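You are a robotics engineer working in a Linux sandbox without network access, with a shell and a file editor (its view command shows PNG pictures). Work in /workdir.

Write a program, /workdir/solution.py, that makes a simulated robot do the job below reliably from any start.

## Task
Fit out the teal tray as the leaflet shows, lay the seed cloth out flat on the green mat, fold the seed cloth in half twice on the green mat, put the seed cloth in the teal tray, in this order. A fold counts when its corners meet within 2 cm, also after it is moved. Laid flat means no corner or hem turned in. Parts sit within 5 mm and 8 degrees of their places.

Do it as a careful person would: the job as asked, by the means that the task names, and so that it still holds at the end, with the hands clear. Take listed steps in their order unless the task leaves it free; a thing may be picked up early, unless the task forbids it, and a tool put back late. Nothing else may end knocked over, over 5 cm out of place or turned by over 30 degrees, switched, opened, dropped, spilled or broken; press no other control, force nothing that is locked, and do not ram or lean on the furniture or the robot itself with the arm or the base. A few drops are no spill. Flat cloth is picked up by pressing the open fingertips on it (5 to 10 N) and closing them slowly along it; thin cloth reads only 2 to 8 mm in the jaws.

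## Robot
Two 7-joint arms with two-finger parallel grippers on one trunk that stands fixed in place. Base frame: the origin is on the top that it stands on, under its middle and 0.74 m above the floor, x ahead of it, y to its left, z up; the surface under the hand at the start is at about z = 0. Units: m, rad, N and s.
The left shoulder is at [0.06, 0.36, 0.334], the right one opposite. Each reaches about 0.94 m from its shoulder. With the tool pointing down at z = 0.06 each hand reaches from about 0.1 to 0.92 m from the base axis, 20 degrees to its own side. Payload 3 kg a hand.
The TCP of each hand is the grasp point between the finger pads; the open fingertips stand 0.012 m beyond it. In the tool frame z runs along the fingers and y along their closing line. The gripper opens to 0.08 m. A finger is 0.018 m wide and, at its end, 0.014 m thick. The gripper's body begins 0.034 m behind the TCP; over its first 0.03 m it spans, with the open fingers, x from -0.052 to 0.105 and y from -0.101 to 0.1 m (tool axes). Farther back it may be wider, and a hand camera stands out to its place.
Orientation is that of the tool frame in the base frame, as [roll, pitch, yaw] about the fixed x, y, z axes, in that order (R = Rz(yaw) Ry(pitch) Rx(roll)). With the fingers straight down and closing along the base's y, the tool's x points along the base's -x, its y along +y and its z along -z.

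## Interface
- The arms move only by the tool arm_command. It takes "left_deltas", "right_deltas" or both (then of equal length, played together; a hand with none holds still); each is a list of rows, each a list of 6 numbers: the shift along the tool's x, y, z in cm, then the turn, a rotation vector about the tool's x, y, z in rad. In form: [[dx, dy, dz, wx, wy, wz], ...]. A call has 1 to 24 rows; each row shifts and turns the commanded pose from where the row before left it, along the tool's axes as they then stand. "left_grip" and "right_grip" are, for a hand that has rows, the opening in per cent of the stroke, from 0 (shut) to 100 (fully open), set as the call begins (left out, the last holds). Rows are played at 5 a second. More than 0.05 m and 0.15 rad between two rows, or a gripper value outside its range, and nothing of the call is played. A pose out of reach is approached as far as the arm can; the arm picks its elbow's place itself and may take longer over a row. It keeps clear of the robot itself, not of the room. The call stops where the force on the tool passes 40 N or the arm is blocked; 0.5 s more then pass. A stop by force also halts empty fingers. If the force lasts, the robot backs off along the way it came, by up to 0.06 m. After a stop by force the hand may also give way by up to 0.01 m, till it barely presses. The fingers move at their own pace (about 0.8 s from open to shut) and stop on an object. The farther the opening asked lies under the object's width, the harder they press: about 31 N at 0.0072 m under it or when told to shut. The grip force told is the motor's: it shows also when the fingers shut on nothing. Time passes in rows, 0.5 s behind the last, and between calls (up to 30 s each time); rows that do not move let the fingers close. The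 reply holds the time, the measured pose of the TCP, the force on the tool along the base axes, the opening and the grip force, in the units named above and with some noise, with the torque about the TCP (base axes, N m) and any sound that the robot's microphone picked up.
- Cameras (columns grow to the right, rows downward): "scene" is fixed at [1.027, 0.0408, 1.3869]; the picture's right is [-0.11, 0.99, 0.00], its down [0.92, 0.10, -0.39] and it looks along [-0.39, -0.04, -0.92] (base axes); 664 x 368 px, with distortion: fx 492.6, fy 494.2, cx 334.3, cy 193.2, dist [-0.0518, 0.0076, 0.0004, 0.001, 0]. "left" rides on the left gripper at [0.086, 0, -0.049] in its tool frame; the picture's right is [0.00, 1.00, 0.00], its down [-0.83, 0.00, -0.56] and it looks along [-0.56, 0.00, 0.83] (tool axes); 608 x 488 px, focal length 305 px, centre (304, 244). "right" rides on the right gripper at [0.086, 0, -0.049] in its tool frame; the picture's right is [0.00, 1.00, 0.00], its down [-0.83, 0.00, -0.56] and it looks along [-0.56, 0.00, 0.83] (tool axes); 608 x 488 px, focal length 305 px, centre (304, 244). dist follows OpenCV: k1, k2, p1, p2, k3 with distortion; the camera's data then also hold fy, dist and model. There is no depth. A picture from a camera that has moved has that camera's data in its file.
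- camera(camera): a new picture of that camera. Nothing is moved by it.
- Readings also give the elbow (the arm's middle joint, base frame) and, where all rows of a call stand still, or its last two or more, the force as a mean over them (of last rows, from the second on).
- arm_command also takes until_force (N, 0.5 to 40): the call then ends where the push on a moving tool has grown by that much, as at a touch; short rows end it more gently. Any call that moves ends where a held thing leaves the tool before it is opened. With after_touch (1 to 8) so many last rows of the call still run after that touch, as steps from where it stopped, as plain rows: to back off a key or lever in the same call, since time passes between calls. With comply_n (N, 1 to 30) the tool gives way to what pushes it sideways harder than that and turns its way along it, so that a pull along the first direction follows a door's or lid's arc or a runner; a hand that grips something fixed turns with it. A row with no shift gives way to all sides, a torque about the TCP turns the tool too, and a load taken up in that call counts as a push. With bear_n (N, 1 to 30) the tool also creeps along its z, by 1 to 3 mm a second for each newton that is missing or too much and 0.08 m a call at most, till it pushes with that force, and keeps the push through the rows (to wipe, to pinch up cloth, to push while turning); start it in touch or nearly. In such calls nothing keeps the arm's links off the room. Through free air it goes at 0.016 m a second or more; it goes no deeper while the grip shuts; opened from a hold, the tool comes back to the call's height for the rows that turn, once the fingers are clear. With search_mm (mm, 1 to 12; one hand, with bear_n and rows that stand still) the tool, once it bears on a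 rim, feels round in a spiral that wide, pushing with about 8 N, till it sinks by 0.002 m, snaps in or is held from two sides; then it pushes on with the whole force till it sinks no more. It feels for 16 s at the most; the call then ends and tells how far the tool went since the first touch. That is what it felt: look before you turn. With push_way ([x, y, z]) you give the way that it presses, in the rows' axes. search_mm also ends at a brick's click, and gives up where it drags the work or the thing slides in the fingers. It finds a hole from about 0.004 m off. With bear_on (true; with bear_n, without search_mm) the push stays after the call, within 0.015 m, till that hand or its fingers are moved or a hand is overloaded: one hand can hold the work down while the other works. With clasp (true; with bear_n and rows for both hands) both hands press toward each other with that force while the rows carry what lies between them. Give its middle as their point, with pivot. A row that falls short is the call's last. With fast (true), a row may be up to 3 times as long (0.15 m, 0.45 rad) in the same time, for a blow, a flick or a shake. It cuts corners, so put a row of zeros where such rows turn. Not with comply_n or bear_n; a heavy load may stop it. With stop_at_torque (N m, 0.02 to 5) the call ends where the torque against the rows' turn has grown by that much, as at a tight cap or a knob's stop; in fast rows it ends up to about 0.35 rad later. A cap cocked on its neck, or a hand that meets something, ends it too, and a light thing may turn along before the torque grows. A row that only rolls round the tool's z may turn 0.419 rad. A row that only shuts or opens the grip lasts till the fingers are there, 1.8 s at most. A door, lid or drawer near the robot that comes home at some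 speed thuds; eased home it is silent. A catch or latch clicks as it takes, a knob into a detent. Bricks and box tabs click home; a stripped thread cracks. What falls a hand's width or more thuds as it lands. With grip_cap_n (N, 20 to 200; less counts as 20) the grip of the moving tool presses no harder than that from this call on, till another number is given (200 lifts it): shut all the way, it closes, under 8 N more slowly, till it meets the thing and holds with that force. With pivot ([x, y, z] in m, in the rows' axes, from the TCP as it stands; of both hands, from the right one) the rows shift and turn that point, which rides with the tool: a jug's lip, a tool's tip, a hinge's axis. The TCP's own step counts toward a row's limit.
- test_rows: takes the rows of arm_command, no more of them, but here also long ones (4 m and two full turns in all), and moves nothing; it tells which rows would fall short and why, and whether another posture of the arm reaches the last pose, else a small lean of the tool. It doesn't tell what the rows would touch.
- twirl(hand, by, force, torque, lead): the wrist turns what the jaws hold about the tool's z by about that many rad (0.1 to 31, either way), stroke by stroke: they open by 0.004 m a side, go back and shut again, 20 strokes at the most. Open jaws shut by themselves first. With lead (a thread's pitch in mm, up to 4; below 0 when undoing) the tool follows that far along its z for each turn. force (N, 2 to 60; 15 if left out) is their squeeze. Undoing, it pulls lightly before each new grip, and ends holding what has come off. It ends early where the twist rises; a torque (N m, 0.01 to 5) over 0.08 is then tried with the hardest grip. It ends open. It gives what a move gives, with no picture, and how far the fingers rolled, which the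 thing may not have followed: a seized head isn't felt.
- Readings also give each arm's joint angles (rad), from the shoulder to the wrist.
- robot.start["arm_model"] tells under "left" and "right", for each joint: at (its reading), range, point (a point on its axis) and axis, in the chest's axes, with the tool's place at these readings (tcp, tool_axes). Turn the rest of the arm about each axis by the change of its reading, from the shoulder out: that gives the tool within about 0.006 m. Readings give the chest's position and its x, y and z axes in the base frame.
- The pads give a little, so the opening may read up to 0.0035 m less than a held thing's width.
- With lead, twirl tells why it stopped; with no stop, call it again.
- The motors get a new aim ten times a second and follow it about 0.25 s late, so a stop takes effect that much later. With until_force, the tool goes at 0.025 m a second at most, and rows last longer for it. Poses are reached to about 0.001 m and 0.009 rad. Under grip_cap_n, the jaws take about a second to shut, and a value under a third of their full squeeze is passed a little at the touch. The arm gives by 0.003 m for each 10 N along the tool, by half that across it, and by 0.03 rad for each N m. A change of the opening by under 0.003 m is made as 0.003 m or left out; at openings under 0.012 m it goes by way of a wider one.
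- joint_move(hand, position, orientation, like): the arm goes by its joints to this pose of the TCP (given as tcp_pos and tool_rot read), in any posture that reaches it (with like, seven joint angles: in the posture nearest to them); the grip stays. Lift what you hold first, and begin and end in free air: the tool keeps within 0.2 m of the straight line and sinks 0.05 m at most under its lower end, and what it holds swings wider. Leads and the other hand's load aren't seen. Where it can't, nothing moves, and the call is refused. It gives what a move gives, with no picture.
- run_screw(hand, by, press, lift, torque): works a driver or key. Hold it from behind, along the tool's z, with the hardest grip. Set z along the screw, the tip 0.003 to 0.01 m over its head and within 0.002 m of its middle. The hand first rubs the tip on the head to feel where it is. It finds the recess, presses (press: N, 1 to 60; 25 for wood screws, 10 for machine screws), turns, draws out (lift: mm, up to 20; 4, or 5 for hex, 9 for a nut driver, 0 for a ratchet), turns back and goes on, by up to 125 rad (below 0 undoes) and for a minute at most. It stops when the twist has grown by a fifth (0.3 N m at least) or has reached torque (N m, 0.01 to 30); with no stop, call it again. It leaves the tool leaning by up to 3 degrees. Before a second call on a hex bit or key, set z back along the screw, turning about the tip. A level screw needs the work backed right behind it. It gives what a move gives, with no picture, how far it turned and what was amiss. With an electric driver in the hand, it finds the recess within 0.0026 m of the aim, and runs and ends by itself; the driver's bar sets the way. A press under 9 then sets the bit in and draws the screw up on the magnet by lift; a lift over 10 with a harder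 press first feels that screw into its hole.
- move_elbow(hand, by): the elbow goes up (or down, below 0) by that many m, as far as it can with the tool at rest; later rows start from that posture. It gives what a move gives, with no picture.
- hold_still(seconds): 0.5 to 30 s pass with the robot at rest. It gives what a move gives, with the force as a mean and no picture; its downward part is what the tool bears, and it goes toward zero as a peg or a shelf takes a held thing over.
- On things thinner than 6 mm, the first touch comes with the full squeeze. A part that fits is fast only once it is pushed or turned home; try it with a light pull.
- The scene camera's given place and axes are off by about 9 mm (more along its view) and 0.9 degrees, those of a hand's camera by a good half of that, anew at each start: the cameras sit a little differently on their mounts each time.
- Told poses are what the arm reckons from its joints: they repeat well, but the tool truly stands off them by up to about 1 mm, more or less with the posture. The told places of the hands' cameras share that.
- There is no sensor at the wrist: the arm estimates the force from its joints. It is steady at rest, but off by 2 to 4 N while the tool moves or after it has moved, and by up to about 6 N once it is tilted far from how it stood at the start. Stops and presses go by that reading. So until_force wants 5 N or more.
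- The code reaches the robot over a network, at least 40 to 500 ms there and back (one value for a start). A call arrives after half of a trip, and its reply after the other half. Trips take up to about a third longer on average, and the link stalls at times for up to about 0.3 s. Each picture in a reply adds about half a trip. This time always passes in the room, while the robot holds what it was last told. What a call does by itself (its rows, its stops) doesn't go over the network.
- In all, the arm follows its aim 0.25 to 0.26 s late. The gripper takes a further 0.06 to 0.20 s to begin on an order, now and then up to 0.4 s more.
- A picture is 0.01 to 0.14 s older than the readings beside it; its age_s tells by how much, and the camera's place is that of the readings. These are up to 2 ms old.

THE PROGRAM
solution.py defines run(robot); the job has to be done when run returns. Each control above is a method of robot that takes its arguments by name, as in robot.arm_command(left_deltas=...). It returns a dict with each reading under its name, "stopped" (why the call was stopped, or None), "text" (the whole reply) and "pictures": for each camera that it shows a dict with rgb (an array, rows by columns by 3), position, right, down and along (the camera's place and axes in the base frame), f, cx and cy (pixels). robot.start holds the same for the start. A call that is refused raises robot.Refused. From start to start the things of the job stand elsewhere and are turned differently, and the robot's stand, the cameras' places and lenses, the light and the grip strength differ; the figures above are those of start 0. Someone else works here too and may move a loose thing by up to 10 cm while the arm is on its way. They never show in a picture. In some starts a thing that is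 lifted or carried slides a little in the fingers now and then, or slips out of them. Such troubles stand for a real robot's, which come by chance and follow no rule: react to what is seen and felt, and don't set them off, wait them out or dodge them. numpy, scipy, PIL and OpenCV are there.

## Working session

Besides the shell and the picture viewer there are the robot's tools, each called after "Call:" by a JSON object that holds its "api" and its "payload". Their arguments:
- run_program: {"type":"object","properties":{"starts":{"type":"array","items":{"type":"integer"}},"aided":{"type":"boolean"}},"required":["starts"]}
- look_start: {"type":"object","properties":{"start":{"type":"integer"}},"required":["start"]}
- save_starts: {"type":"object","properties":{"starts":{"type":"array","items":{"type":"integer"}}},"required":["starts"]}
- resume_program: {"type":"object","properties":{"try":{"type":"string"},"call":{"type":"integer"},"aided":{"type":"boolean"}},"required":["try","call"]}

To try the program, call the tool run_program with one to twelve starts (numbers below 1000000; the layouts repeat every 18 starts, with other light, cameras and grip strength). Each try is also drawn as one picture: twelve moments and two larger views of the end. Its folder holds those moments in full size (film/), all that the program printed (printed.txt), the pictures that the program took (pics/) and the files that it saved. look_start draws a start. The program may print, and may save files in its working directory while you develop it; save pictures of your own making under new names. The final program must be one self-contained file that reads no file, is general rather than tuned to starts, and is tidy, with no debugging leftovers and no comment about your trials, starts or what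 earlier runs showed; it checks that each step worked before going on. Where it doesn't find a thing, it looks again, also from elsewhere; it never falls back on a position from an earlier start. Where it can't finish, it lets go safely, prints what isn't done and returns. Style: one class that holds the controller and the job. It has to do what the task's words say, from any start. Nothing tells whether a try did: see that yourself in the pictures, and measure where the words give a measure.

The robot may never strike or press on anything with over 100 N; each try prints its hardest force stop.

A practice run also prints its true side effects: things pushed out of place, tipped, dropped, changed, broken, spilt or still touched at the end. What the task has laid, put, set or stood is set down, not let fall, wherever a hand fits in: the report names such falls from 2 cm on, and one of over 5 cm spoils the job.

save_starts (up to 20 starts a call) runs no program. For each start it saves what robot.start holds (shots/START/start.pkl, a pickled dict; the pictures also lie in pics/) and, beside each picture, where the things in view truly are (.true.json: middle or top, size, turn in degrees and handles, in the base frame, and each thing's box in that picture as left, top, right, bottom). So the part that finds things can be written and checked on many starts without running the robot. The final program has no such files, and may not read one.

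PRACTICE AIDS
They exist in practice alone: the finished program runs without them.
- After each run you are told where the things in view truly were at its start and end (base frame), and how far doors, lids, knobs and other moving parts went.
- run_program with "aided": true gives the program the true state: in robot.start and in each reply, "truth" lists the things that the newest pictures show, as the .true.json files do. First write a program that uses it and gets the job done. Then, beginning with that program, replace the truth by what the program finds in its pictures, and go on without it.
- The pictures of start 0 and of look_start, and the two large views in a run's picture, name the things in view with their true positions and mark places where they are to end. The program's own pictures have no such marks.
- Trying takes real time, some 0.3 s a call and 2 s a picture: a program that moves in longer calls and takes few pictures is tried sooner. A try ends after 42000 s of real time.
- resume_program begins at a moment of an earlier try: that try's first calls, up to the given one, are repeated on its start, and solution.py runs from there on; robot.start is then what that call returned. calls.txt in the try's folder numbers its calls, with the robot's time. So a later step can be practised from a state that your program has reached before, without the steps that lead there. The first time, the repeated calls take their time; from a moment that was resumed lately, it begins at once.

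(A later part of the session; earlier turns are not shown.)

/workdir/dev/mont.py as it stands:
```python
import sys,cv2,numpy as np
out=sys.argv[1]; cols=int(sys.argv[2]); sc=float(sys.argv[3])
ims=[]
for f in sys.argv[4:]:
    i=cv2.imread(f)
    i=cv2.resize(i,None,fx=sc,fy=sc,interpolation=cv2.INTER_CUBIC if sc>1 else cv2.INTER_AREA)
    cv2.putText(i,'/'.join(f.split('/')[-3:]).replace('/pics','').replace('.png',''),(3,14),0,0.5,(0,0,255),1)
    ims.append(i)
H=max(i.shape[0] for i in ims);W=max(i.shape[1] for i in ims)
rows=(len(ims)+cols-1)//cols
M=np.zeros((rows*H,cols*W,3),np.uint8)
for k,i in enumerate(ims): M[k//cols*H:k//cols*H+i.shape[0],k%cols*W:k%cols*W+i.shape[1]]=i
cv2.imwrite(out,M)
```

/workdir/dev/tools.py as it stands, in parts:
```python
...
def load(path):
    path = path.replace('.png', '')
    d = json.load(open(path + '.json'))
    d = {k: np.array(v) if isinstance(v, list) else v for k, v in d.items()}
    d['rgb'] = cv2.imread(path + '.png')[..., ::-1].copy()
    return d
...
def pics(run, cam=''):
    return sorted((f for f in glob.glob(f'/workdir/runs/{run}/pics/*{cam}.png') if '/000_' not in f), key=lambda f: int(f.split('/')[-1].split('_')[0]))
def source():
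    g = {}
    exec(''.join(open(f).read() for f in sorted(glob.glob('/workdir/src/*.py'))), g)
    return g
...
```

```bash
cd /workdir && ls runs/041_start3/snap*; python3 dev/mont.py v/a.png 2 1.0 runs/041_start3/snap_0[1-6].png; sed -n '/^show 6/,$p' runs/041_start3/log.txt | grep -vE "unwind|snap" | cut -c1-150 | head -40
```

```text
runs/041_start3/snap_01.png
runs/041_start3/snap_02.png
runs/041_start3/snap_03.png
runs/041_start3/snap_04.png
runs/041_start3/snap_05.png
runs/041_start3/snap_06.png
runs/041_start3/snap_07.png
runs/041_start3/snap_08.png
show 6  area 0.43 open 0.45
 524.0 pressed   l [673 127  14] F[-1  1  5] w43.4 g0 | r [550 -60  13] F[ 0 -2  3] w43.4 g0 |  rt881
 525.4 pinch     l [682 107  14] F[-3  4  9] w2.6 g28 | r [570 -69  13] F[-3  1  8] w2.6 g28 |  rt886
 526.4 lifted    l [680 107  21] F[-1  2  0] w2.6 g28 | r [569 -70  22] F[ 0 -1  0] w2.6 g28 |  rt890
 529.6 up        l [392 110 398] F[ 2  2 -2] w2.6 g28 | r [ 391 -100  397] F[ 0 -1 -2] w2.3 g28 |  rt904
 531.5 stretched l [392 132 398] F[ 0 -2  0] w2.6 g28 | r [ 391 -123  396] F[1 2 1] w2.3 g28 | stopped in row 4 (left hand): the force on the tool cha
 539.8 laid      l [657 132  23] F[0 0 2] w2.6 g28 | r [ 660 -118   25] F[-1 -1  1] w2.3 g28 |  rt945
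   shape [295. 308. 305. 304.] blunt 113 dent 1 bulge 12
   corners [[675, 155, 16], [687, -143, 1], [378, -159, 8], [388, 154, 12]] 0.96 0.017
show 7  area 0.98 open 0.96
 549.8 pressed   l [394 132  15] F[1 0 1] w43.4 g0 | r [ 393 -137   14] F[ 0 -2  3] w43.7 g0 |  rt961
 551.8 pinch     l [416 131  14] F[1 1 2] w1.8 g28 | r [ 416 -136   14] F[ 0 -2  7] w2.9 g8 |  rt969
 552.8 lifted    l [415 132  25] F[ 1  1 -1] w1.8 g28 | r [ 415 -137   24] F[ 0 -1  0] w2.9 g7 |  rt973
 555.5 up        l [391 138 400] F[ 0  0 -1] w1.8 g28 | r [ 391 -129  398] F[ 1 -1  1] w2.9 g7 |  rt984
 556.9 stretched l [390 146 399] F[2 0 0] w1.8 g28 | r [ 391 -138  398] F[ 1 -1  1] w2.9 g7 | stopped in row 2 (left hand): the force on the tool chan
 565.1 laid      l [658 147  24] F[-2  0  0] w1.8 g28 | r [ 658 -134   24] F[-2 -1  0] w2.9 g7 |  rt1016
 570.0 smoothed  l [706 149  22] F[-1  0  1] w29.9 g0 | r [ 706 -138   22] F[ 0 -3  2] w29.9 g0 |  rt1029
   shape [295. 313. 299. 312.] blunt 96 dent 1 bulge 3
   corners [[389, 146, 1], [392, -155, 1], [690, -155, 8], [674, 161, 1]] 0.95 0.009
show 8  area 0.95 open 0.95
 580.5 pressed   l [387 125  14] F[1 1 2] w43.9 g0 | r [ 405 -149   16] F[ 0 -1  2] w43.9 g0 |  rt1043
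 582.5 pinch     l [410 127  16] F[-2  0  9] w7.8 g15 | r [ 427 -148   15] F[-2 -2  7] w2.6 g28 |  rt1051
 583.6 lifted    l [409 128  24] F[0 0 0] w3.4 g4 | r [ 426 -149   24] F[ 0 -2 -1] w2.6 g28 |  rt1055
 586.3 up        l [391 144 396] F[ 2  1 -2] w3.1 g2 | r [ 392 -131  397] F[ 0 -2  0] w2.6 g28 |  rt1066
 587.5 stretched l [391 148 395] F[2 1 0] w2.6 g28 | r [ 392 -135  397] F[ 0 -2  1] w2.6 g28 | stopped in row 2 (left hand): the force on the tool cha
 595.7 laid      l [660 148  26] F[-1  1  2] w2.6 g28 | r [ 657 -134   24] F[-2 -2  4] w2.6 g28 |  rt1105
 600.8 smoothed  l [708 153  23] F[-2  1  2] w29.6 g0 | r [ 704 -138   22] F[ 0 -2  4] w29.4 g0 |  rt1121
   shape [313. 280. 306. 284.] blunt 102 dent 4 bulge 4
   corners [[669, 155, 5], [658, -145, 13], [395, -150, 2], [410, 168, 2]] 0.91 0.013
show 9  area 0.90 open 0.91
 610.5 pressed   l [422 148  14] F[1 1 4] w43.7 g0 | r [ 408 -128   14] F[-1 -2  4] w43.9 g0 |  rt1134
 611.9 pinch     l [443 146  14] F[-3  0  8] w2.6 g28 | r [ 431 -128   14] F[-3 -2  9] w2.3 g28 |  rt1139
 613.1 lifted    l [443 147  22] F[ 1  1 -2] w2.6 g28 | r [ 430 -128   23] F[ 0 -3  0] w2.3 g28 |  rt1144
 615.9 up        l [393 143 397] F[ 0  0 -2] w2.6 g28 | r [ 392 -131  398] F[ 0 -1  1] w2.3 g28 |  rt1154
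 617.1 stretched l [393 147 397] F[-1  0  0] w2.6 g28 | r [ 392 -135  398] F[-1  1  2] w2.3 g28 | stopped in row 2 (right hand): the force on the tool
 625.5 laid      l [660 147  25] F[-2  1  0] w2.6 g28 | r [ 658 -132   24] F[-1 -1  3] w2.6 g28 |  rt1191
 630.4 smoothed  l [707 151  23] F[-1  1  2] w30.4 g0 | r [ 706 -135   22] F[-1 -2  4] w30.4 g0 |  rt1210
   shape [313. 298. 311. 299.] blunt 99 dent 1 bulge 3
   corners [[410, 166, 1], [393, -134, 1], [688, -154, 12], [691, 164, 11]] 0.93 0.013
show 10  area 0.96 open 0.93
```

View /workdir/v/a.png

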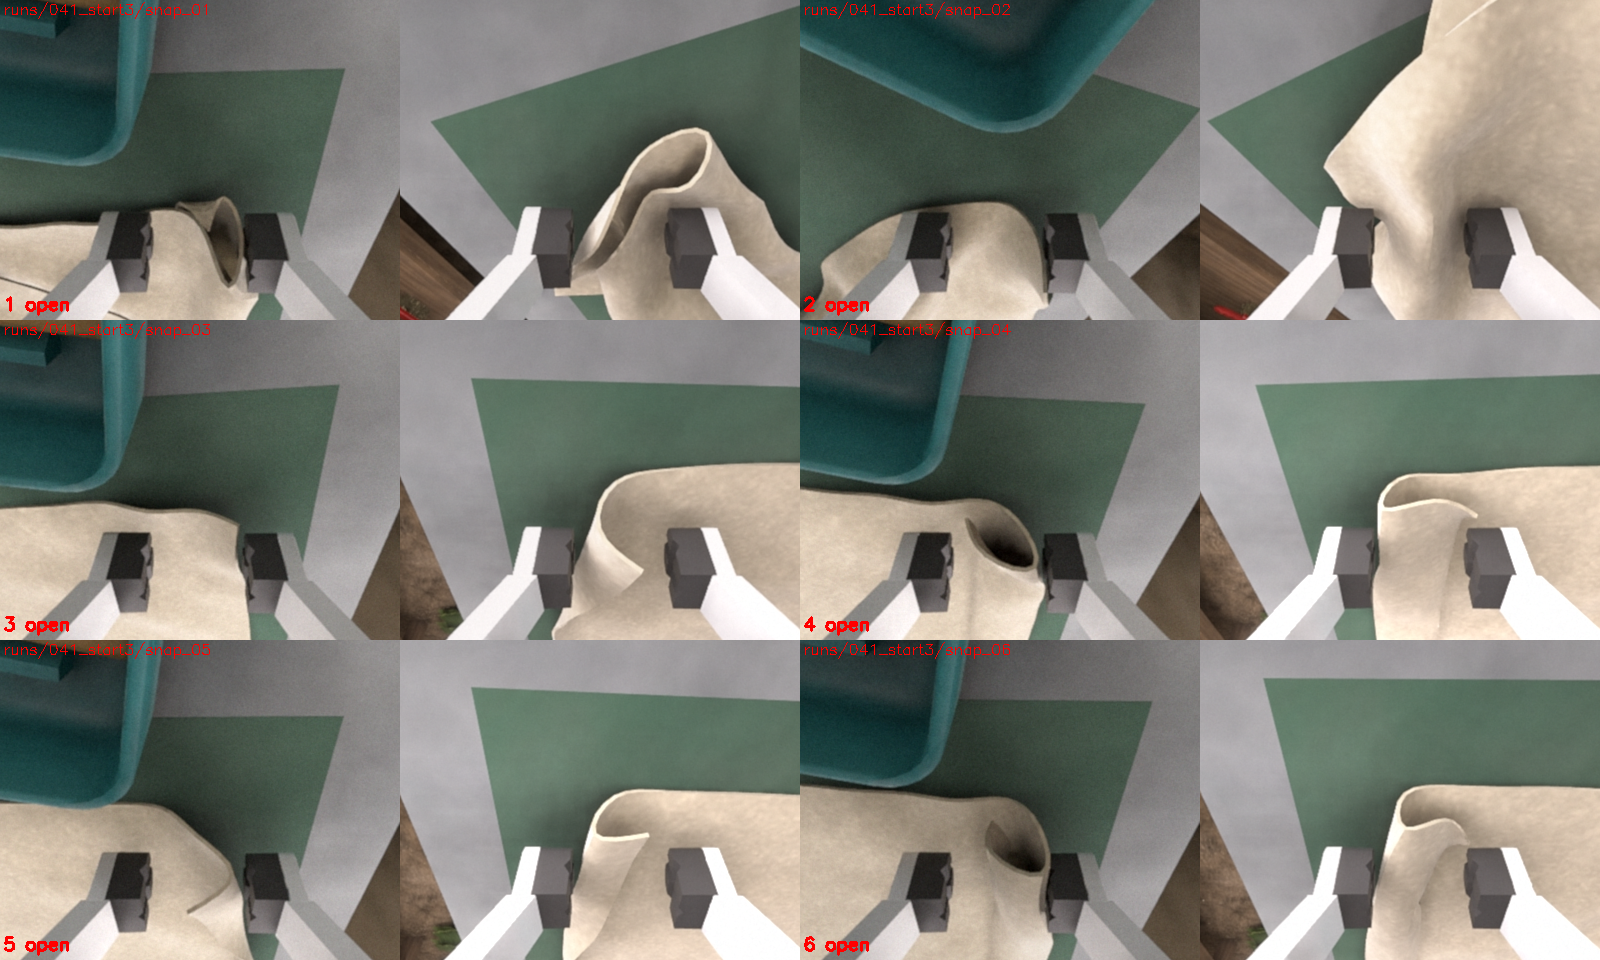

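```bash
cd /workdir && for s in 1 11 13 14; do echo == $s; sed -n '/FLAT/,$p' runs/041_start$s/log.txt | grep -E "CN (hang|laid|FOLDED)|corners|pinch" | cut -c1-150 | head -12; done; python3 - <<'P'
import sys; sys.path.insert(0,'dev')
from tools import *
ims=[]
for s in (1,11,13,14):
    f=pics(f'041_start{s}')
    print(s,[x.split('/')[-1] for x in f[-14:]])
P
```

```text
== 1
   corners [[383, 162, 4], [688, 159, 9], [688, -152, 1], [377, -144, 8]] 0.96 0.017
 935.2 pinch     l [536 137  14] F[0 0 9] w4.6 g3 | r [ 532 -126   14] F[-1  0  9] w4.9 g2 |  rt1250
   CN hang pairs [[26, -1, -2], [-51, 38, -15]] max 65 0.18
   CN laid pairs [[7, 1, -9], [69, -38, -3]] max 79 0.02
   CN FOLDED pairs [[6, 3, -9], [74, -35, -5]] max 82 0.018
   corners [[341, 54, 6], [418, 81, 1], [561, -161, 1], [559, -167, 10]] 0.51 0.018
 971.2 pinch     l [548  35  16] F[-1  0  9] w2.3 g21 | r [463 -43  16] F[-1  0  8] w2.7 g21 |  rt1369
   CN hang [386, 9, 16] [[-40, -83, 8], [0, 90, -1], [44, 61, -15], [-2, -67, 7]] max 178 0.178
   CN laid [436, 6, 2] [[-4, -88, 4], [-20, 96, -1], [19, 61, -1], [5, -68, -1]] max 185 0.053
   CN FOLDED [436, 6, 3] [[-3, -88, 5], [-20, 96, -2], [19, 61, -2], [5, -68, -2]] max 185 0.038
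   corners [[433, -82, 8], [416, 102, 1], [455, 67, 1], [441, -62, 1]] 0.34 0.038
1008.4 pinch     l [526  -1  14] F[2 1 9] w8.4 g20 | r [ 462 -375  296] F[-2  0  2] w79.8 g0 |  rt1462
== 11
   corners [[694, 208, 11], [386, 200, 11], [406, -103, 1], [692, -100, 1]] 0.97 0.017
 714.2 pinch     l [541 181  14] F[-1 -3  9] w2.4 g20 | r [541 -81  14] F[-2  2  9] w2.1 g6 |  rt1482
   CN hang pairs [[25, 4, -3], [-20, -11, -32]] max 39 0.178
   CN laid pairs [[25, 1, -17], [-64, -31, -15]] max 72 0.019
   CN FOLDED pairs [[26, 1, -15], [-59, -31, -16]] max 69 0.019
   corners [[373, 119, 1], [355, 100, 16], [558, -128, 1], [578, -64, 17]] 0.5 0.019
 748.1 pinch     l [546  77  16] F[ 0 -4  9] w3.9 g20 | r [463  -4  15] F[-2  3  9] w2.7 g20 |  rt1584
   CN hang [360, 19, 19] [[0, 30, -15], [-23, -26, 12], [3, -23, -1], [20, 18, 5]] max 65 0.178
   CN laid [434, 10, 5] [[-19, 38, -4], [-6, -20, 9], [23, -34, -1], [2, 16, -4]] max 82 0.054
   CN FOLDED [434, 10, 5] [[-18, 37, -4], [-5, -19, 11], [21, -33, -2], [2, 15, -4]] max 80 0.033
   corners [[416, 47, 1], [429, -9, 16], [455, -23, 3], [436, 25, 1]] 0.29 0.033
 786.8 pinch     l [531  54  15] F[-2  0  9] w4.5 g20 | r [ 461 -325  299] F[-1  0 -1] w80.1 g0 |  rt1681
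== 13
   corners [[685, 165, 13], [690, -151, 12], [377, -156, 2], [379, 157, 1]] 1.0 0.013
 491.5 pinch     l [535 137  14] F[0 1 9] w2.3 g40 | r [ 535 -133   14] F[0 1 9] w2.3 g39 |  rt716
   CN hang pairs [[-24, -3, -4], [-43, -15, -4]] max 46 0.179
   CN laid pairs [[33, 7, -2], [0, 0, 0]] max 37 0.02
   CN FOLDED pairs [[33, 8, -2], [35, 3, -1]] max 35 0.013
   corners [[363, 78, 1], [587, -147, 1], [564, -174, 2], [345, 49, 3]] 0.52 0.013
 526.2 pinch     l [544  34  16] F[-1  1  9] w4.6 g9 | r [465 -48  16] F[-1  1  9] w2.6 g17 |  rt864
   CN hang [371, -38, 12] [[8, 23, -11], [14, 33, -11], [11, -29, 8], [-33, -26, 15]] max 80 0.177
   CN laid [418, -40, 2] [[-16, 30, -1], [-10, 14, 3], [21, -29, 0], [6, -16, -1]] max 70 0.053
   CN FOLDED [426, -36, 3] [[-15, 31, -2], [-11, 15, 4], [21, -28, 0], [5, -17, -2]] max 69 0.038
   corners [[411, -5, 1], [415, -21, 7], [446, -64, 3], [430, -53, 1]] 0.26 0.038
 560.0 pinch     l [531   6  15] F[ 0  0 11] w7.2 g9 | r [ 458 -375  298] F[ 0 -1  1] w80.0 g0 |  rt968
== 14
   corners [[374, 173, 1], [371, -141, 1], [683, -148, 1], [686, 160, 12]] 0.99 0.013
 576.1 pinch     l [532 142  14] F[ 0 -1  9] w2.3 g33 | r [ 525 -124   14] F[-1  1  9] w2.9 g10 |  rt914
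   CN hang pairs [[-26, 5, -6], [0, 0, 0]] max 37 0.177
   CN laid pairs [[2, -1, -1], [0, 0, 0]] max 41 0.019
   CN FOLDED pairs [[1, 0, -4], [0, 0, 0]] max 41 0.017
   corners [[338, 52, 1], [554, -170, 8], [555, -169, 4], [370, 78, 1]] 0.5 0.017
 609.5 pinch     l [542  31  16] F[ 1 -1  9] w2.3 g33 | r [458 -46  15] F[ 0 -1  9] w2.3 g33 |  rt1024
   CN hang [382, 10, 15] [[-36, -81, 7], [-5, -66, 9], [55, 13, -11], [-13, 134, -4]] max 217 0.177
   CN laid pairs [[24, 39, -1], [-14, -61, -3]] max 63 0.054
   CN FOLDED pairs [[25, 39, -2], [-13, -61, -3]] max 62 0.054
   corners [[432, -79, 3], [457, -40, 1], [470, 21, 4], [405, 153, 1]] 0.32 0.054
 644.5 pinch     l [524   3  14] F[ 2  1 11] w4.5 g21 | r [ 460 -374  297] F[1 0 0] w79.9 g0 |  rt1118
1 ['526_left.png', '527_right.png', '541_left.png', '543_left.png', '547_left.png', '548_right.png', '561_left.png', '563_left.png', '568_left.png', '569_right.png', '572_left.png', '578_left.png', '580_left.png', '585_left.png']
11 ['424_left.png', '425_right.png', '439_left.png', '441_left.png', '445_left.png', '446_right.png', '460_left.png', '462_left.png', '466_left.png', '467_right.png', '472_left.png', '478_left.png', '480_left.png', '485_left.png']
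13 ['333_left.png', '334_right.png', '349_left.png', '351_left.png', '355_left.png', '356_right.png', '370_left.png', '372_left.png', '377_left.png', '378_right.png', '381_left.png', '387_left.png', '389_left.png', '395_left.png']
14 ['360_left.png', '361_right.png', '375_left.png', '377_left.png', '381_left.png', '382_right.png', '396_left.png', '398_left.png', '402_left.png', '403_right.png', '406_left.png', '413_left.png', '415_left.png', '420_left.png']
```

```bash
cd /workdir && R=runs/041_start; python3 dev/mont.py v/a.png 4 0.75 ${R}1/pics/{526,541,543,561}_left.png ${R}11/pics/{424,439,441,460}_left.png ${R}13/pics/{333,349,351,370}_left.png ${R}14/pics/{360,375,377,396}_left.png
```

```text
(no output)
```

View /workdir/v/a.png

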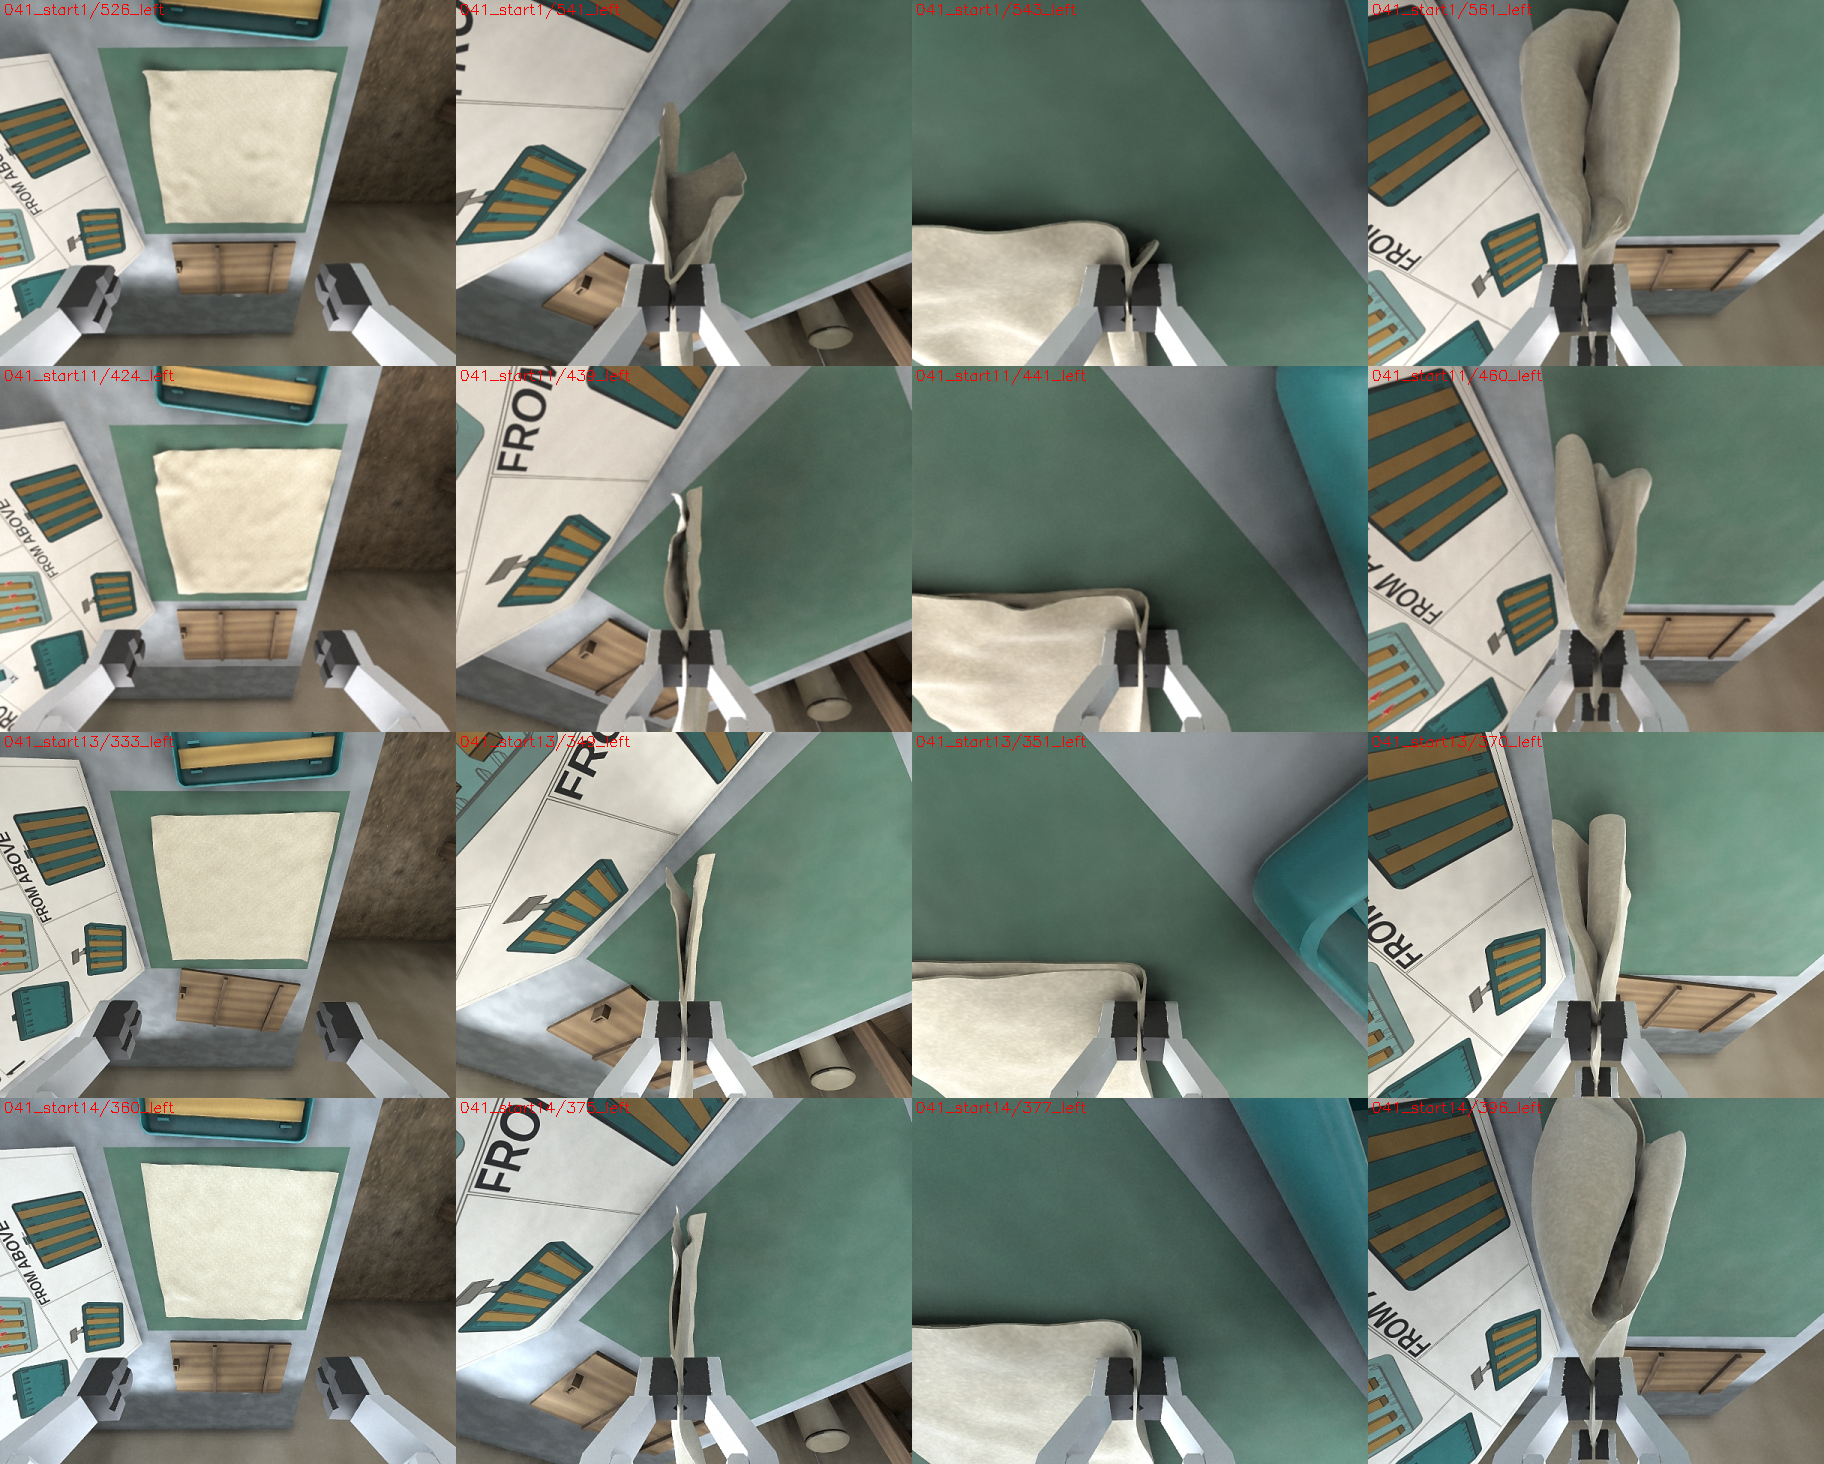

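```bash
cd /workdir && for r in 016 017 018; do echo == $r; cut -c1-170 runs/${r}_start10/log.txt | head -32; ls runs/${r}_start10 | tr '\n' ' '; done; python3 dev/mont.py v/a.png 4 0.6 runs/018_start10/s*.png runs/017_start10/s*.png
```

```text
== 016
   shape [314. 308. 314. 303.] blunt 103 dent 6 bulge 7
   corners [[383, 211, 3], [401, -100, 1], [714, -78, 8], [696, 229, 1]] 0.99 0.01
show 1  area 0.99 open 0.99
 141.6 pressed   l [540 195  15] F[-1 -1  2] w39.6 g0 | r [557 -65  14] F[ 0 -2  4] w39.8 g0 |  rt505
 147.8 pinch     l [540 194  14] F[-2  0  8] w0.0 g22 | r [557 -65  14] F[-1 -2  8] w3.1 g4 |  rt526
 148.9 lifted    l [539 194  22] F[ 0 -1  0] w0.0 g22 | r [556 -66  22] F[ 1  1 -1] w3.1 g3 |  rt530
calls.txt film.png log.txt printed.txt show_01.pkl show_01.png solution.py == 017
--- 0.08 8 0.022
 139.4 pressed   l [541 197  15] F[ 0 -1  2] w79.6 g0 | r [557 -67  14] F[ 0 -2  5] w80.1 g0 |  rt8
 145.2 pinch     l [542 197  14] F[-1 -2  7] w0.0 g22 | r [557 -66  14] F[-1 -2  9] w4.4 g4 |  rt28
   snap 1 pinched [[382, 200, 4], [445, -109, 1], [676, -96, 6], [697, 220, 1]] 0.89 0.018
  halves [-159. -114.  117.  156.]
  after [[367.0, 199.0], [405.0, -104.0], [711.0, -65.0], [659.0, 242.0]] 0.017
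--- 0.06 8 0.022
 153.6 pressed   l [515 199  14] F[ 0 -1  3] w59.8 g0 | r [554 -63  14] F[0 0 6] w59.8 g0 |  rt52
 159.3 pinch     l [516 199  14] F[ 1 -1  8] w2.9 g13 | r [554 -63  14] F[0 0 7] w4.0 g6 |  rt82
   snap 2 pinched [[381, 202, 3], [435, -107, 1], [689, -70, 5], [634, 242, 1]] 0.83 0.024
  halves [-133. -125.  132.  123.]
  after [[356.0, 189.0], [414.0, -107.0], [715.0, -60.0], [659.0, 244.0]] 0.012
--- 0.06 8 0.05
 167.0 pressed   l [517 168  14] F[-1  0  5] w59.6 g0 | r [555 -35  14] F[ 0 -1  5] w60.1 g0 |  rt109
 172.8 pinch     l [517 168  14] F[-2 -3  6] w2.2 g28 | r [554 -35  14] F[ 0 -1  8] w3.1 g9 |  rt138
   snap 3 pinched [[383, 195, 3], [444, -106, 1], [685, -71, 7], [631, 241, 1]] 0.79 0.032
  halves [-126. -122.  121.  126.]
  after [[359.0, 190.0], [417.0, -107.0], [701.0, -68.0], [660.0, 242.0]] 0.018
--- 0.08 8 0.05
 180.9 pressed   l [517 167  14] F[-1 -1  2] w79.9 g0 | r [551 -39  14] F[ 0 -2  6] w80.1 g0 |  rt180
 184.2 pinch     l [517 167  14] F[-3 -1  8] w2.2 g28 | r [551 -39  14] F[-1  0  9] w4.0 g28 |  rt209
   snap 4 pinched [[398, 202, 3], [457, -102, 1], [681, -66, 7], [619, 243, 1]] 0.73 0.033
  halves [-112. -103.  124.  113.]
  after [[361.0, 191.0], [419.0, -107.0], [714.0, -62.0], [660.0, 246.0]] 0.012
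--- 0.06 12 0.012
 192.9 pressed   l [513 207  14] F[-2 -2  7] w60.1 g0 | r [564 -72  14] F[-1 -3 10] w60.1 g0 |  rt250
 198.7 pinch     l [514 206  14] F[ 0 -1 14] w2.6 g28 | r [564 -72  14] F[ 2 -1 12] w3.7 g5 |  rt291
   snap 5 pinched [[389, 200, 3], [447, -108, 1], [691, -63, 8], [610, 241, 1]] 0.78 0.028
  halves [-124. -123.  126.  101.]
  after [[368.0, 193.0], [419.0, -103.0], [697.0, -67.0], [643.0, 241.0]] 0.022
calls.txt film.png log.txt printed.txt snap_01.png snap_02.png snap_03.png snap_04.png snap_05.png solution.py == 018
 141.5 base      l [541 197  14] F[0 0 3] w35.6 g0 |  rt12
   side 314 -> 314 0.01
 158.5 slow      l [541 198  13] F[-1 -2  8] w36.3 g0 |  rt57
   side 313 -> 285 0.018
 168.8 light     l [531 204  14] F[-1  0  4] w34.1 g0 |  rt80
   side 311 -> 288 0.016
 178.2 hard      l [531 204  14] F[-3  1 17] w35.0 g2 |  rt101
   side 312 -> 288 0.016
 188.0 pitch     l [534 202  15] F[-1 -1  9] w36.5 g0 |  rt124
   side 310 -> 290 0.016
 198.2 edge      l [533 223  14] F[-1 -2  9] w33.7 g1 |  rt150
   side 311 -> 287 0.017
 207.9 wiggle    l [534 206  14] F[-2 -1  9] w36.1 g0 |  rt181
   side 308 -> 282 0.017
 217.9 deep      l [539 169  14] F[-2 -1  8] w34.1 g1 |  rt212
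   side 307 -> 281 0.017
calls.txt film.png log.txt printed.txt solution.py [ WARN:0@0.006] global loadsave.cpp:275 findDecoder imread_('runs/018_start10/s*.png'): can't open/read file: check file path/integrity
Traceback (most recent call last):
  File "/workdir/dev/mont.py", line 6, in <module>
    i=cv2.resize(i,None,fx=sc,fy=sc,interpolation=cv2.INTER_CUBIC if sc>1 else cv2.INTER_AREA)
cv2.error: OpenCV(4.12.0) /io/opencv/modules/imgproc/src/resize.cpp:4208: error: (-215:Assertion failed) !ssize.empty() in function 'resize'
```

View /workdir/v/a.png

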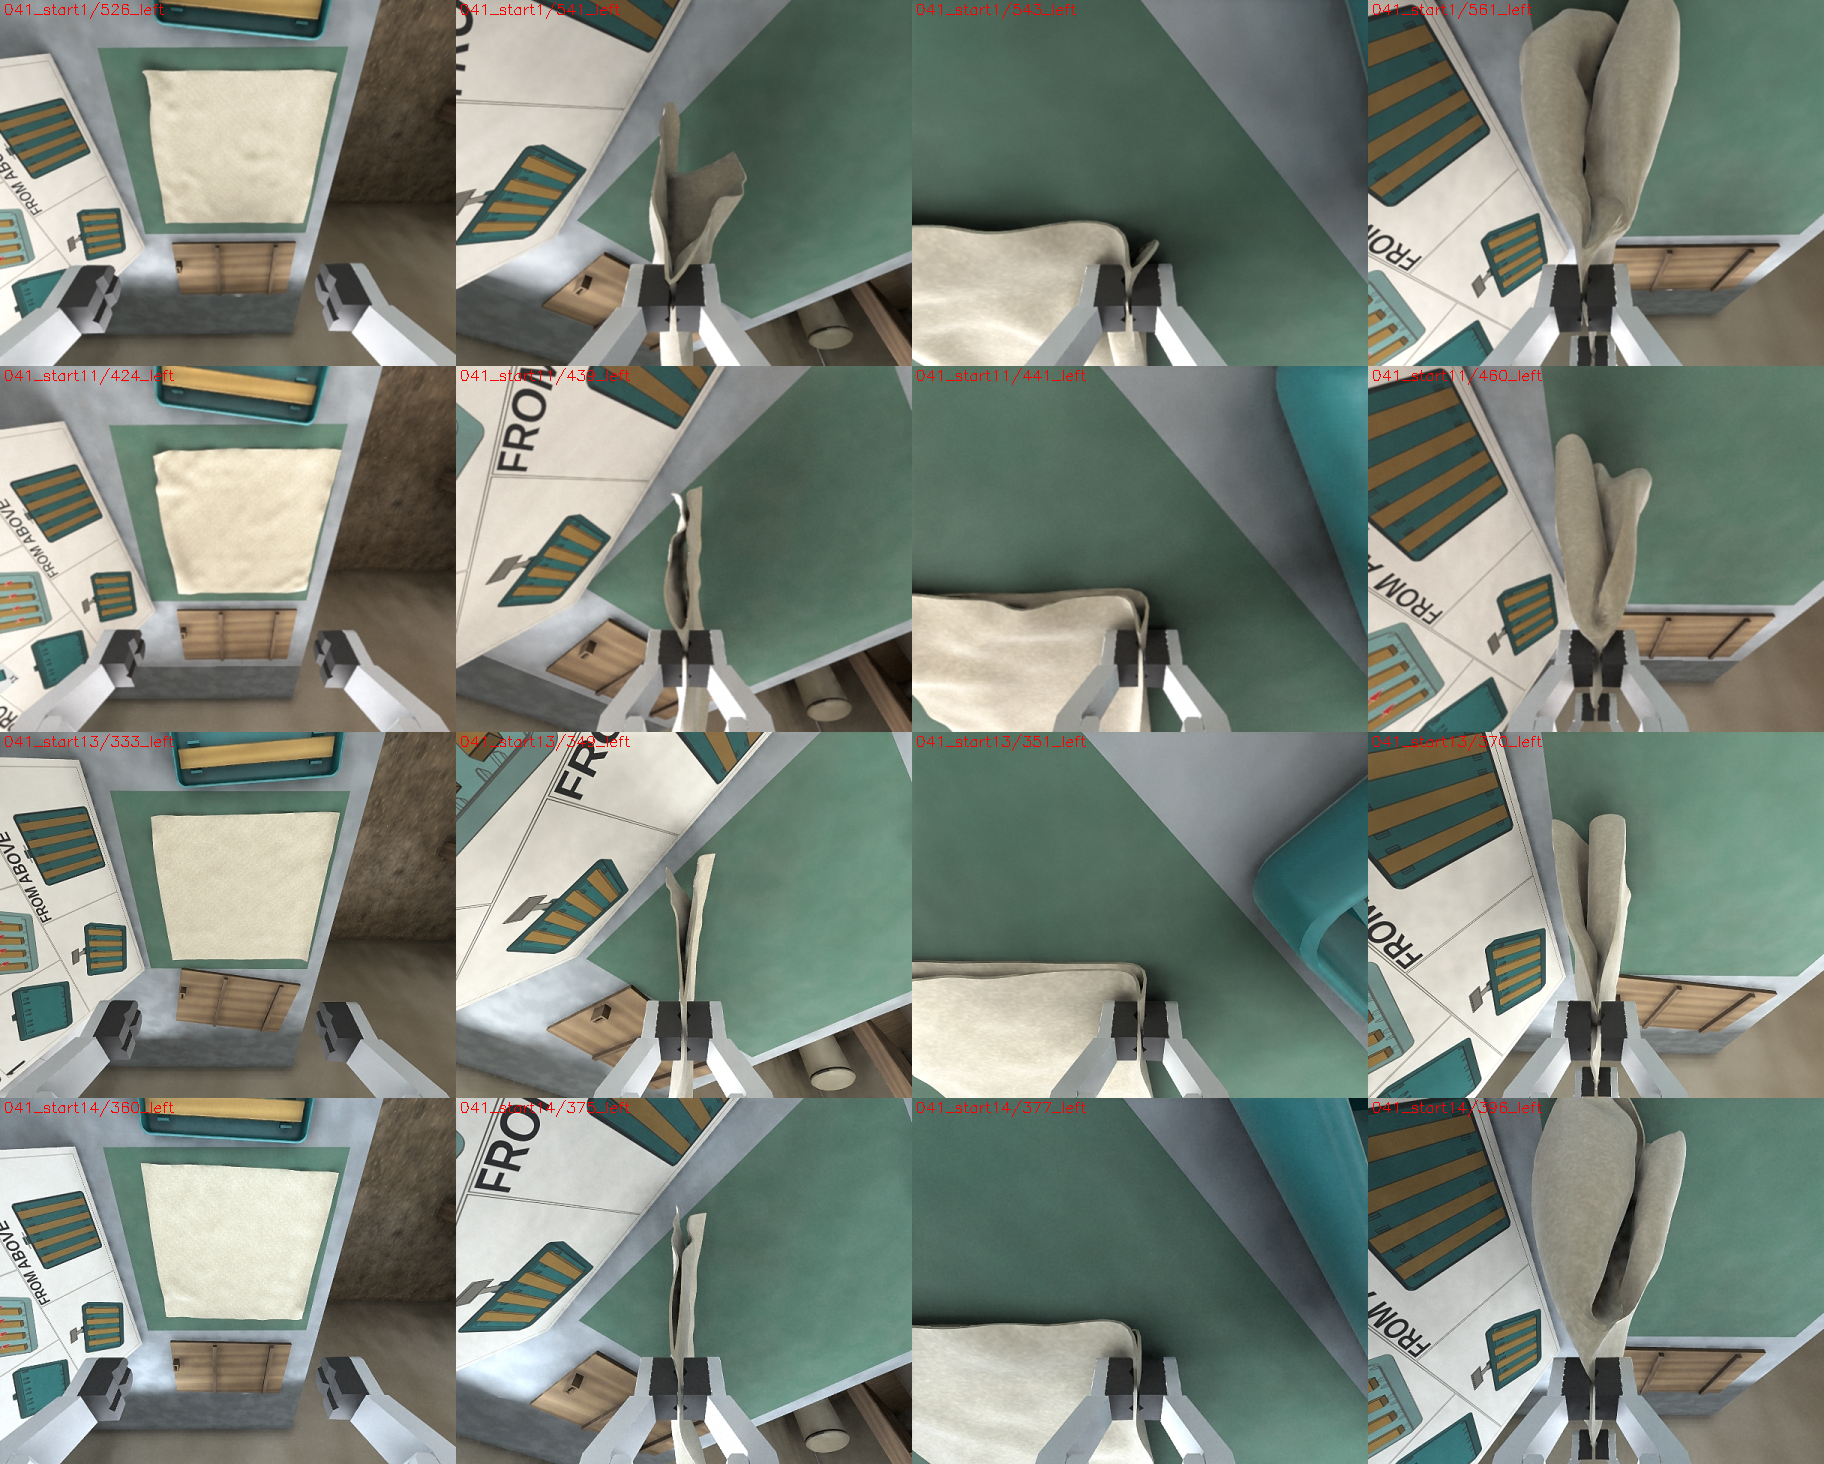

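```bash
cd /workdir; grep -l "def fold(job, points" runs/*/solution.py; for d in $(grep -l "def fold(job" runs/*/solution.py | xargs -n1 dirname | head -5); do echo == $d; grep -vE "unwind" $d/log.txt | cut -c1-160 | head -24; done
```

```text
runs/011_start4/solution.py
runs/012_start4/solution.py
runs/014_start4/solution.py
== runs/011_start4
 125.4 pressed   l [637 198  14] F[-2  0  5] w43.9 g1 | r [642 -72  14] F[0 0 6] w43.9 g1 |  rt263
 127.3 pinch     l [637 197  14] F[-2 -3  9] w1.9 g37 | r [642 -71  14] F[1 0 7] w2.4 g37 |  rt275
 129.2 lifted    l [583 198  38] F[0 1 1] w1.9 g37 | r [589 -74  38] F[ 2  0 -1] w2.4 g37 |  rt285
   snap 1 lifted [[363, -103, 3], [590, -92, 27], [583, 220, 38], [360, 208, 1]] 0.76 0.046
   snap 2 top [[362, -103, 3], [502, -96, 105], [496, 218, 116], [360, 208, 1]] 0.58 0.12
 137.1 over      l [376 190  20] F[1 0 0] w1.9 g37 | r [381 -83  20] F[0 0 3] w2.4 g37 |  rt339
   snap 3 over [[348, -102, 2], [382, -101, 10], [376, 213, 20], [359, 208, 2]] 0.51 0.024
   snap 4 open [[348, -103, 3], [366, -100, 21], [363, 214, 2], [360, 208, 1]] 0.51 0.021
   corners [[348, -103, 3], [365, -100, 21], [363, 214, 2], [360, 208, 1]] 0.51 0.021
show 1  area 0.51 open 0.51
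 158.1 pressed   l [510 476 296] F[-1  0  1] w79.7 g0 | r [432 -92  14] F[ 1 -1  8] w43.4 g0 |  rt420
 159.9 pinch     l [509 476 296] F[-1  0  1] w79.7 g0 | r [432 -91  14] F[1 1 9] w4.3 g37 |  rt433
 161.4 lifted    l [510 476 296] F[-1  0  2] w79.7 g0 | r [432 -39  39] F[ 2 -1  1] w4.3 g37 |  rt446
   snap 5 lifted [[401, -86, 31], [391, -63, 61], [364, 198, 2], [360, 193, 1]] 0.42 0.061
   snap 6 top [[401, 7, 116], [382, 51, 144], [364, 198, 2], [360, 193, 1]] 0.28 0.144
 168.8 over      l [510 476 296] F[-2  0  1] w79.7 g0 | r [436 178  21] F[ 1 -1  4] w4.3 g36 |  rt503
   snap 7 over [[399, 136, 37], [392, 203, 20], [363, 209, 3], [360, 204, 1]] 0.25 0.042
   snap 8 open [[370, 155, 39], [380, 210, 6], [363, 209, 3], [360, 204, 1]] 0.26 0.039
   corners [[370, 155, 39], [380, 210, 5], [363, 209, 3], [360, 204, 1]] 0.26 0.039
show 2  area 0.24 open 0.26
== runs/012_start4
 125.4 pressed   l [637 198  14] F[-2  1  6] w44.2 g1 | r [642 -71  14] F[ 0 -1  6] w43.9 g1 |  rt20
 127.3 pinch     l [637 197  14] F[-2 -4  7] w1.9 g37 | r [642 -70  14] F[ 0 -1  8] w2.4 g37 |  rt31
 129.1 lifted    l [583 197  37] F[-1  0  0] w1.9 g37 | r [589 -75  38] F[ 2  0 -1] w2.4 g37 |  rt43
 132.8 over      l [375 190  17] F[-1 -2  0] w1.9 g37 | r [382 -82  19] F[2 0 0] w2.4 g37 |  rt70
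   snap 1 open [[345, -104, 3], [366, -100, 21], [363, 212, 3], [358, 208, 1]] 0.52 0.021
   snap 2 swept [[335, -106, 3], [353, -103, 17], [336, 207, 2], [332, 202, 1]] 0.52 0.018
   corners [[335, -106, 3], [355, -103, 20], [336, 207, 2], [332, 202, 1]] 0.52 0.02
show 1  area 0.51 open 0.52
 155.6 pressed   l [508 478 294] F[-1  0 -1] w79.9 g0 | r [420 -91  14] F[0 0 8] w43.9 g0 |  rt146
 157.6 pinch     l [508 478 294] F[-2  0 -1] w79.9 g0 | r [420 -91  14] F[1 1 8] w5.5 g37 |  rt158
 159.2 lifted    l [508 478 294] F[-2  0 -1] w79.9 g0 | r [418 -38  40] F[1 0 1] w5.3 g37 |  rt168
 163.3 over      l [508 478 294] F[-2  0 -1] w79.9 g0 | r [411 175  25] F[ 3 -2  9] w5.5 g37 |  rt197
   snap 3 open [[336, 150, 8], [339, 165, 25], [351, 232, 2], [345, 228, 1]] 0.24 0.029
   snap 4 swept [[345, 241, 9], [348, 242, 4], [351, 232, 3], [345, 228, 1]] 0.26 0.027
   corners [[344, 241, 10], [348, 242, 4], [351, 232, 3], [345, 228, 1]] 0.26 0.027
show 2  area 0.26 open 0.26
== runs/014_start4
 125.7 pressed   l [621 198  14] F[-2  0  4] w42.0 g0 | r [625 -72  14] F[2 0 3] w41.8 g0 |  rt23
 127.4 pinch     l [600 197  14] F[-1  0  7] w3.1 g6 | r [604 -72  14] F[ 3 -1  9] w2.9 g6 |  rt34
 129.0 lifted    l [599 198  50] F[0 0 0] w2.9 g5 | r [603 -73  50] F[ 2  0 -1] w2.9 g6 |  rt44
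   snap 1 lifted [[349, -104, 3], [611, -94, 23], [611, 220, 27], [345, 209, 1]] 0.86 0.053
 138.7 turned    l [517 187  85] F[-2 -1  0] w2.9 g5 | r [521 -83  84] F[1 0 2] w2.9 g5 |  rt115
   snap 2 look [[632, -104, 1], [528, -104, 57], [528, 209, 62], [570, 199, 1]] 0.49 0.087
ends {np.float64(1.0): array([0.59759133, 0.20302249]), np.float64(-1.0): array([ 0.62942415, -0.10553586])}
 146.1 down      l [550 178  15] F[-1 -1  2] w2.9 g4 | r [576 -91  18] F[ 1 -1  3] w2.9 g6 |  rt165
   snap 3 down [[637, -106, 1], [567, -113, 2], [562, 199, 2], [568, 197, 1]] 0.46 0.027
 149.2 open      l [570 180  15] F[-2  0  3] w41.5 g0 | r [597 -89  17] F[1 1 2] w42.0 g0 |  rt186
   snap 4 open [[642, -107, 1], [565, -105, 2], [601, 203, 2], [605, 200, 0]] 0.45 0.032
   corners [[642, -107, 1], [565, -105, 3], [604, 201, 4], [605, 200, 1]] 0.46 0.028
show 1  area 0.47 open 0.46
 165.7 pressed   l [566 178  14] F[-3 -1  5] w42.0 g0 | r [ 510 -366  299] F[1 0 5] w79.9 g0 |  rt236
 167.9 pinch     l [566 156  14] F[-1  1  8] w4.1 g4 | r [ 510 -366  299] F[1 0 5] w79.9 g0 |  rt249
 169.8 lifted    l [565 157  50] F[-1  0  0] w2.2 g37 | r [ 510 -366  299] F[1 0 5] w79.9 g0 |  rt261
   snap 5 lifted [[642, -115, 1], [566, -107, 4], [595, 173, 51], [601, 187, 1]] 0.45 0.053
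 179.1 turned    l [558  36  85] F[-1  0  1] w2.2 g37 | r [ 510 -366  299] F[2 1 4] w79.9 g0 |  rt320
   snap 6 look [[627, 96, 1], [656, 92, 6], [592, 54, 72], [489, 128, 9]] 0.29 0.087
ends {1: array([0.50189506, 0.16132097]), -1: array([0.642857  , 0.13559278])}
 185.0 down      l [563 100  18] F[-1  1  4] w2.2 g37 | r [ 510 -366  299] F[2 1 4] w79.9 g0 |  rt369
   snap 7 down [[625, 94, 1], [655, 87, 5], [595, 104, 6], [498, 159, 14]] 0.27 0.038
 187.3 open      l [566 119  18] F[-1 -2  5] w42.2 g0 | r [ 510 -366  299] F[2 1 4] w79.9 g0 |  rt391
   snap 8 open [[625, 97, 1], [654, 89, 7], [592, 110, 6], [499, 163, 11]] 0.27 0.037
```

```bash
cd /workdir && python3 - <<'P'
import sys; sys.path.insert(0,'dev')
from tools import *
g=source()
for s,n in ((7,3),(7,11),(7,12),(4,12),(11,10)):
    d=pickle.load(open(f'runs/041_start{s}/show_{n:02d}.pkl','rb'))
    L=d['leaflet']; print(s,n,np.round(L.normal,2),round(L.depth,3),np.round(d['mat'],3))
    for h,p in d['poses'].items():
        P=g['hand_points'](p-[0,0,0.008,0,0,0]); a=0.9*(P[:,:2]@L.normal-L.depth+0.48*P[:,2])
        print('   ',h,np.round(p,3),'leaflet room %.0f'%(a.min()*1000))
P
grep -n "58 N\|57 N\|64 N\|59 N" runs/041_start7/log.txt | cut -c100-420; grep -n -E "^ *[0-9]+ .*(98[89]|117[0-3]|119[01])\.[0-9]" runs/041_start7/calls.txt | cut -c1-260 | head; head -3 runs/041_start7/calls.txt | cut -c1-200
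```

```text
pped in row 3 (right hand): the force on the tool passed its limit at 58 N (the readings are from after the rt1171
topped in row 1 (right hand): the force on the tool passed its limit at 57 N (the readings are from after the rt1717
stopped in row 6 (right hand): the force on the tool passed its limit at 64 N (the readings are from after the rt1741
 | stopped in row 4 (right hand): the force on the tool passed its limit at 59 N (the readings are from after the rt1748
586:586 988.8 s arm_command
587:587 989.8 s arm_command
692:692 1170.5 s arm_command
693:693 1172.3 s arm_command
694:694 1173.0 s arm_command
703:703 1190.0 s arm_command
704:704 1191.8 s arm_command
1 1.4 s arm_command
2 1.5 s camera
3 1.7 s cameraTraceback (most recent call last):
  File "<stdin>", line 3, in <module>
  File "/workdir/dev/tools.py", line 30, in source
    exec(''.join(open(f).read() for f in sorted(glob.glob('/workdir/src/*.py'))), g)
    ~~~~^^^^^^^^^^^^^^^^^^^^^^^^^^^^^^^^^^^^^^^^^^^^^^^^^^^^^^^^^^^^^^^^^^^^^^^^^^^^
  File "<string>", line 7, in <module>
    from ._optimize import *
    from scipy.linalg import cholesky, issymmetric, LinAlgError
    from ._cythonized_array_utils import *
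  File "scipy/linalg/_cythonized_array_utils.pyx", line 11, in init scipy.linalg._cythonized_array_utils
    from scipy._lib._array_api import (Array, array_namespace, is_lazy_array,
                                       is_numpy, is_marray, xp_result_device,
                                       xp_size, xp_result_type)
    from scipy._lib.array_api_compat import (
    ...<11 lines>...
    )
    from numpy import *  # noqa: F403  # pyright: ignore[reportWildcardImportFromLibrary]
    ^^^^^^^^^^^^^^^^^^^
    import numpy.random as random
    from . import _bounded_integers, _common, _pickle
ImportError: Failed to import 'zlib.decompress' - cannot initialise module strings. String compression was configured with the C macro 'CYTHON_COMPRESS_STRINGS=1'.
```

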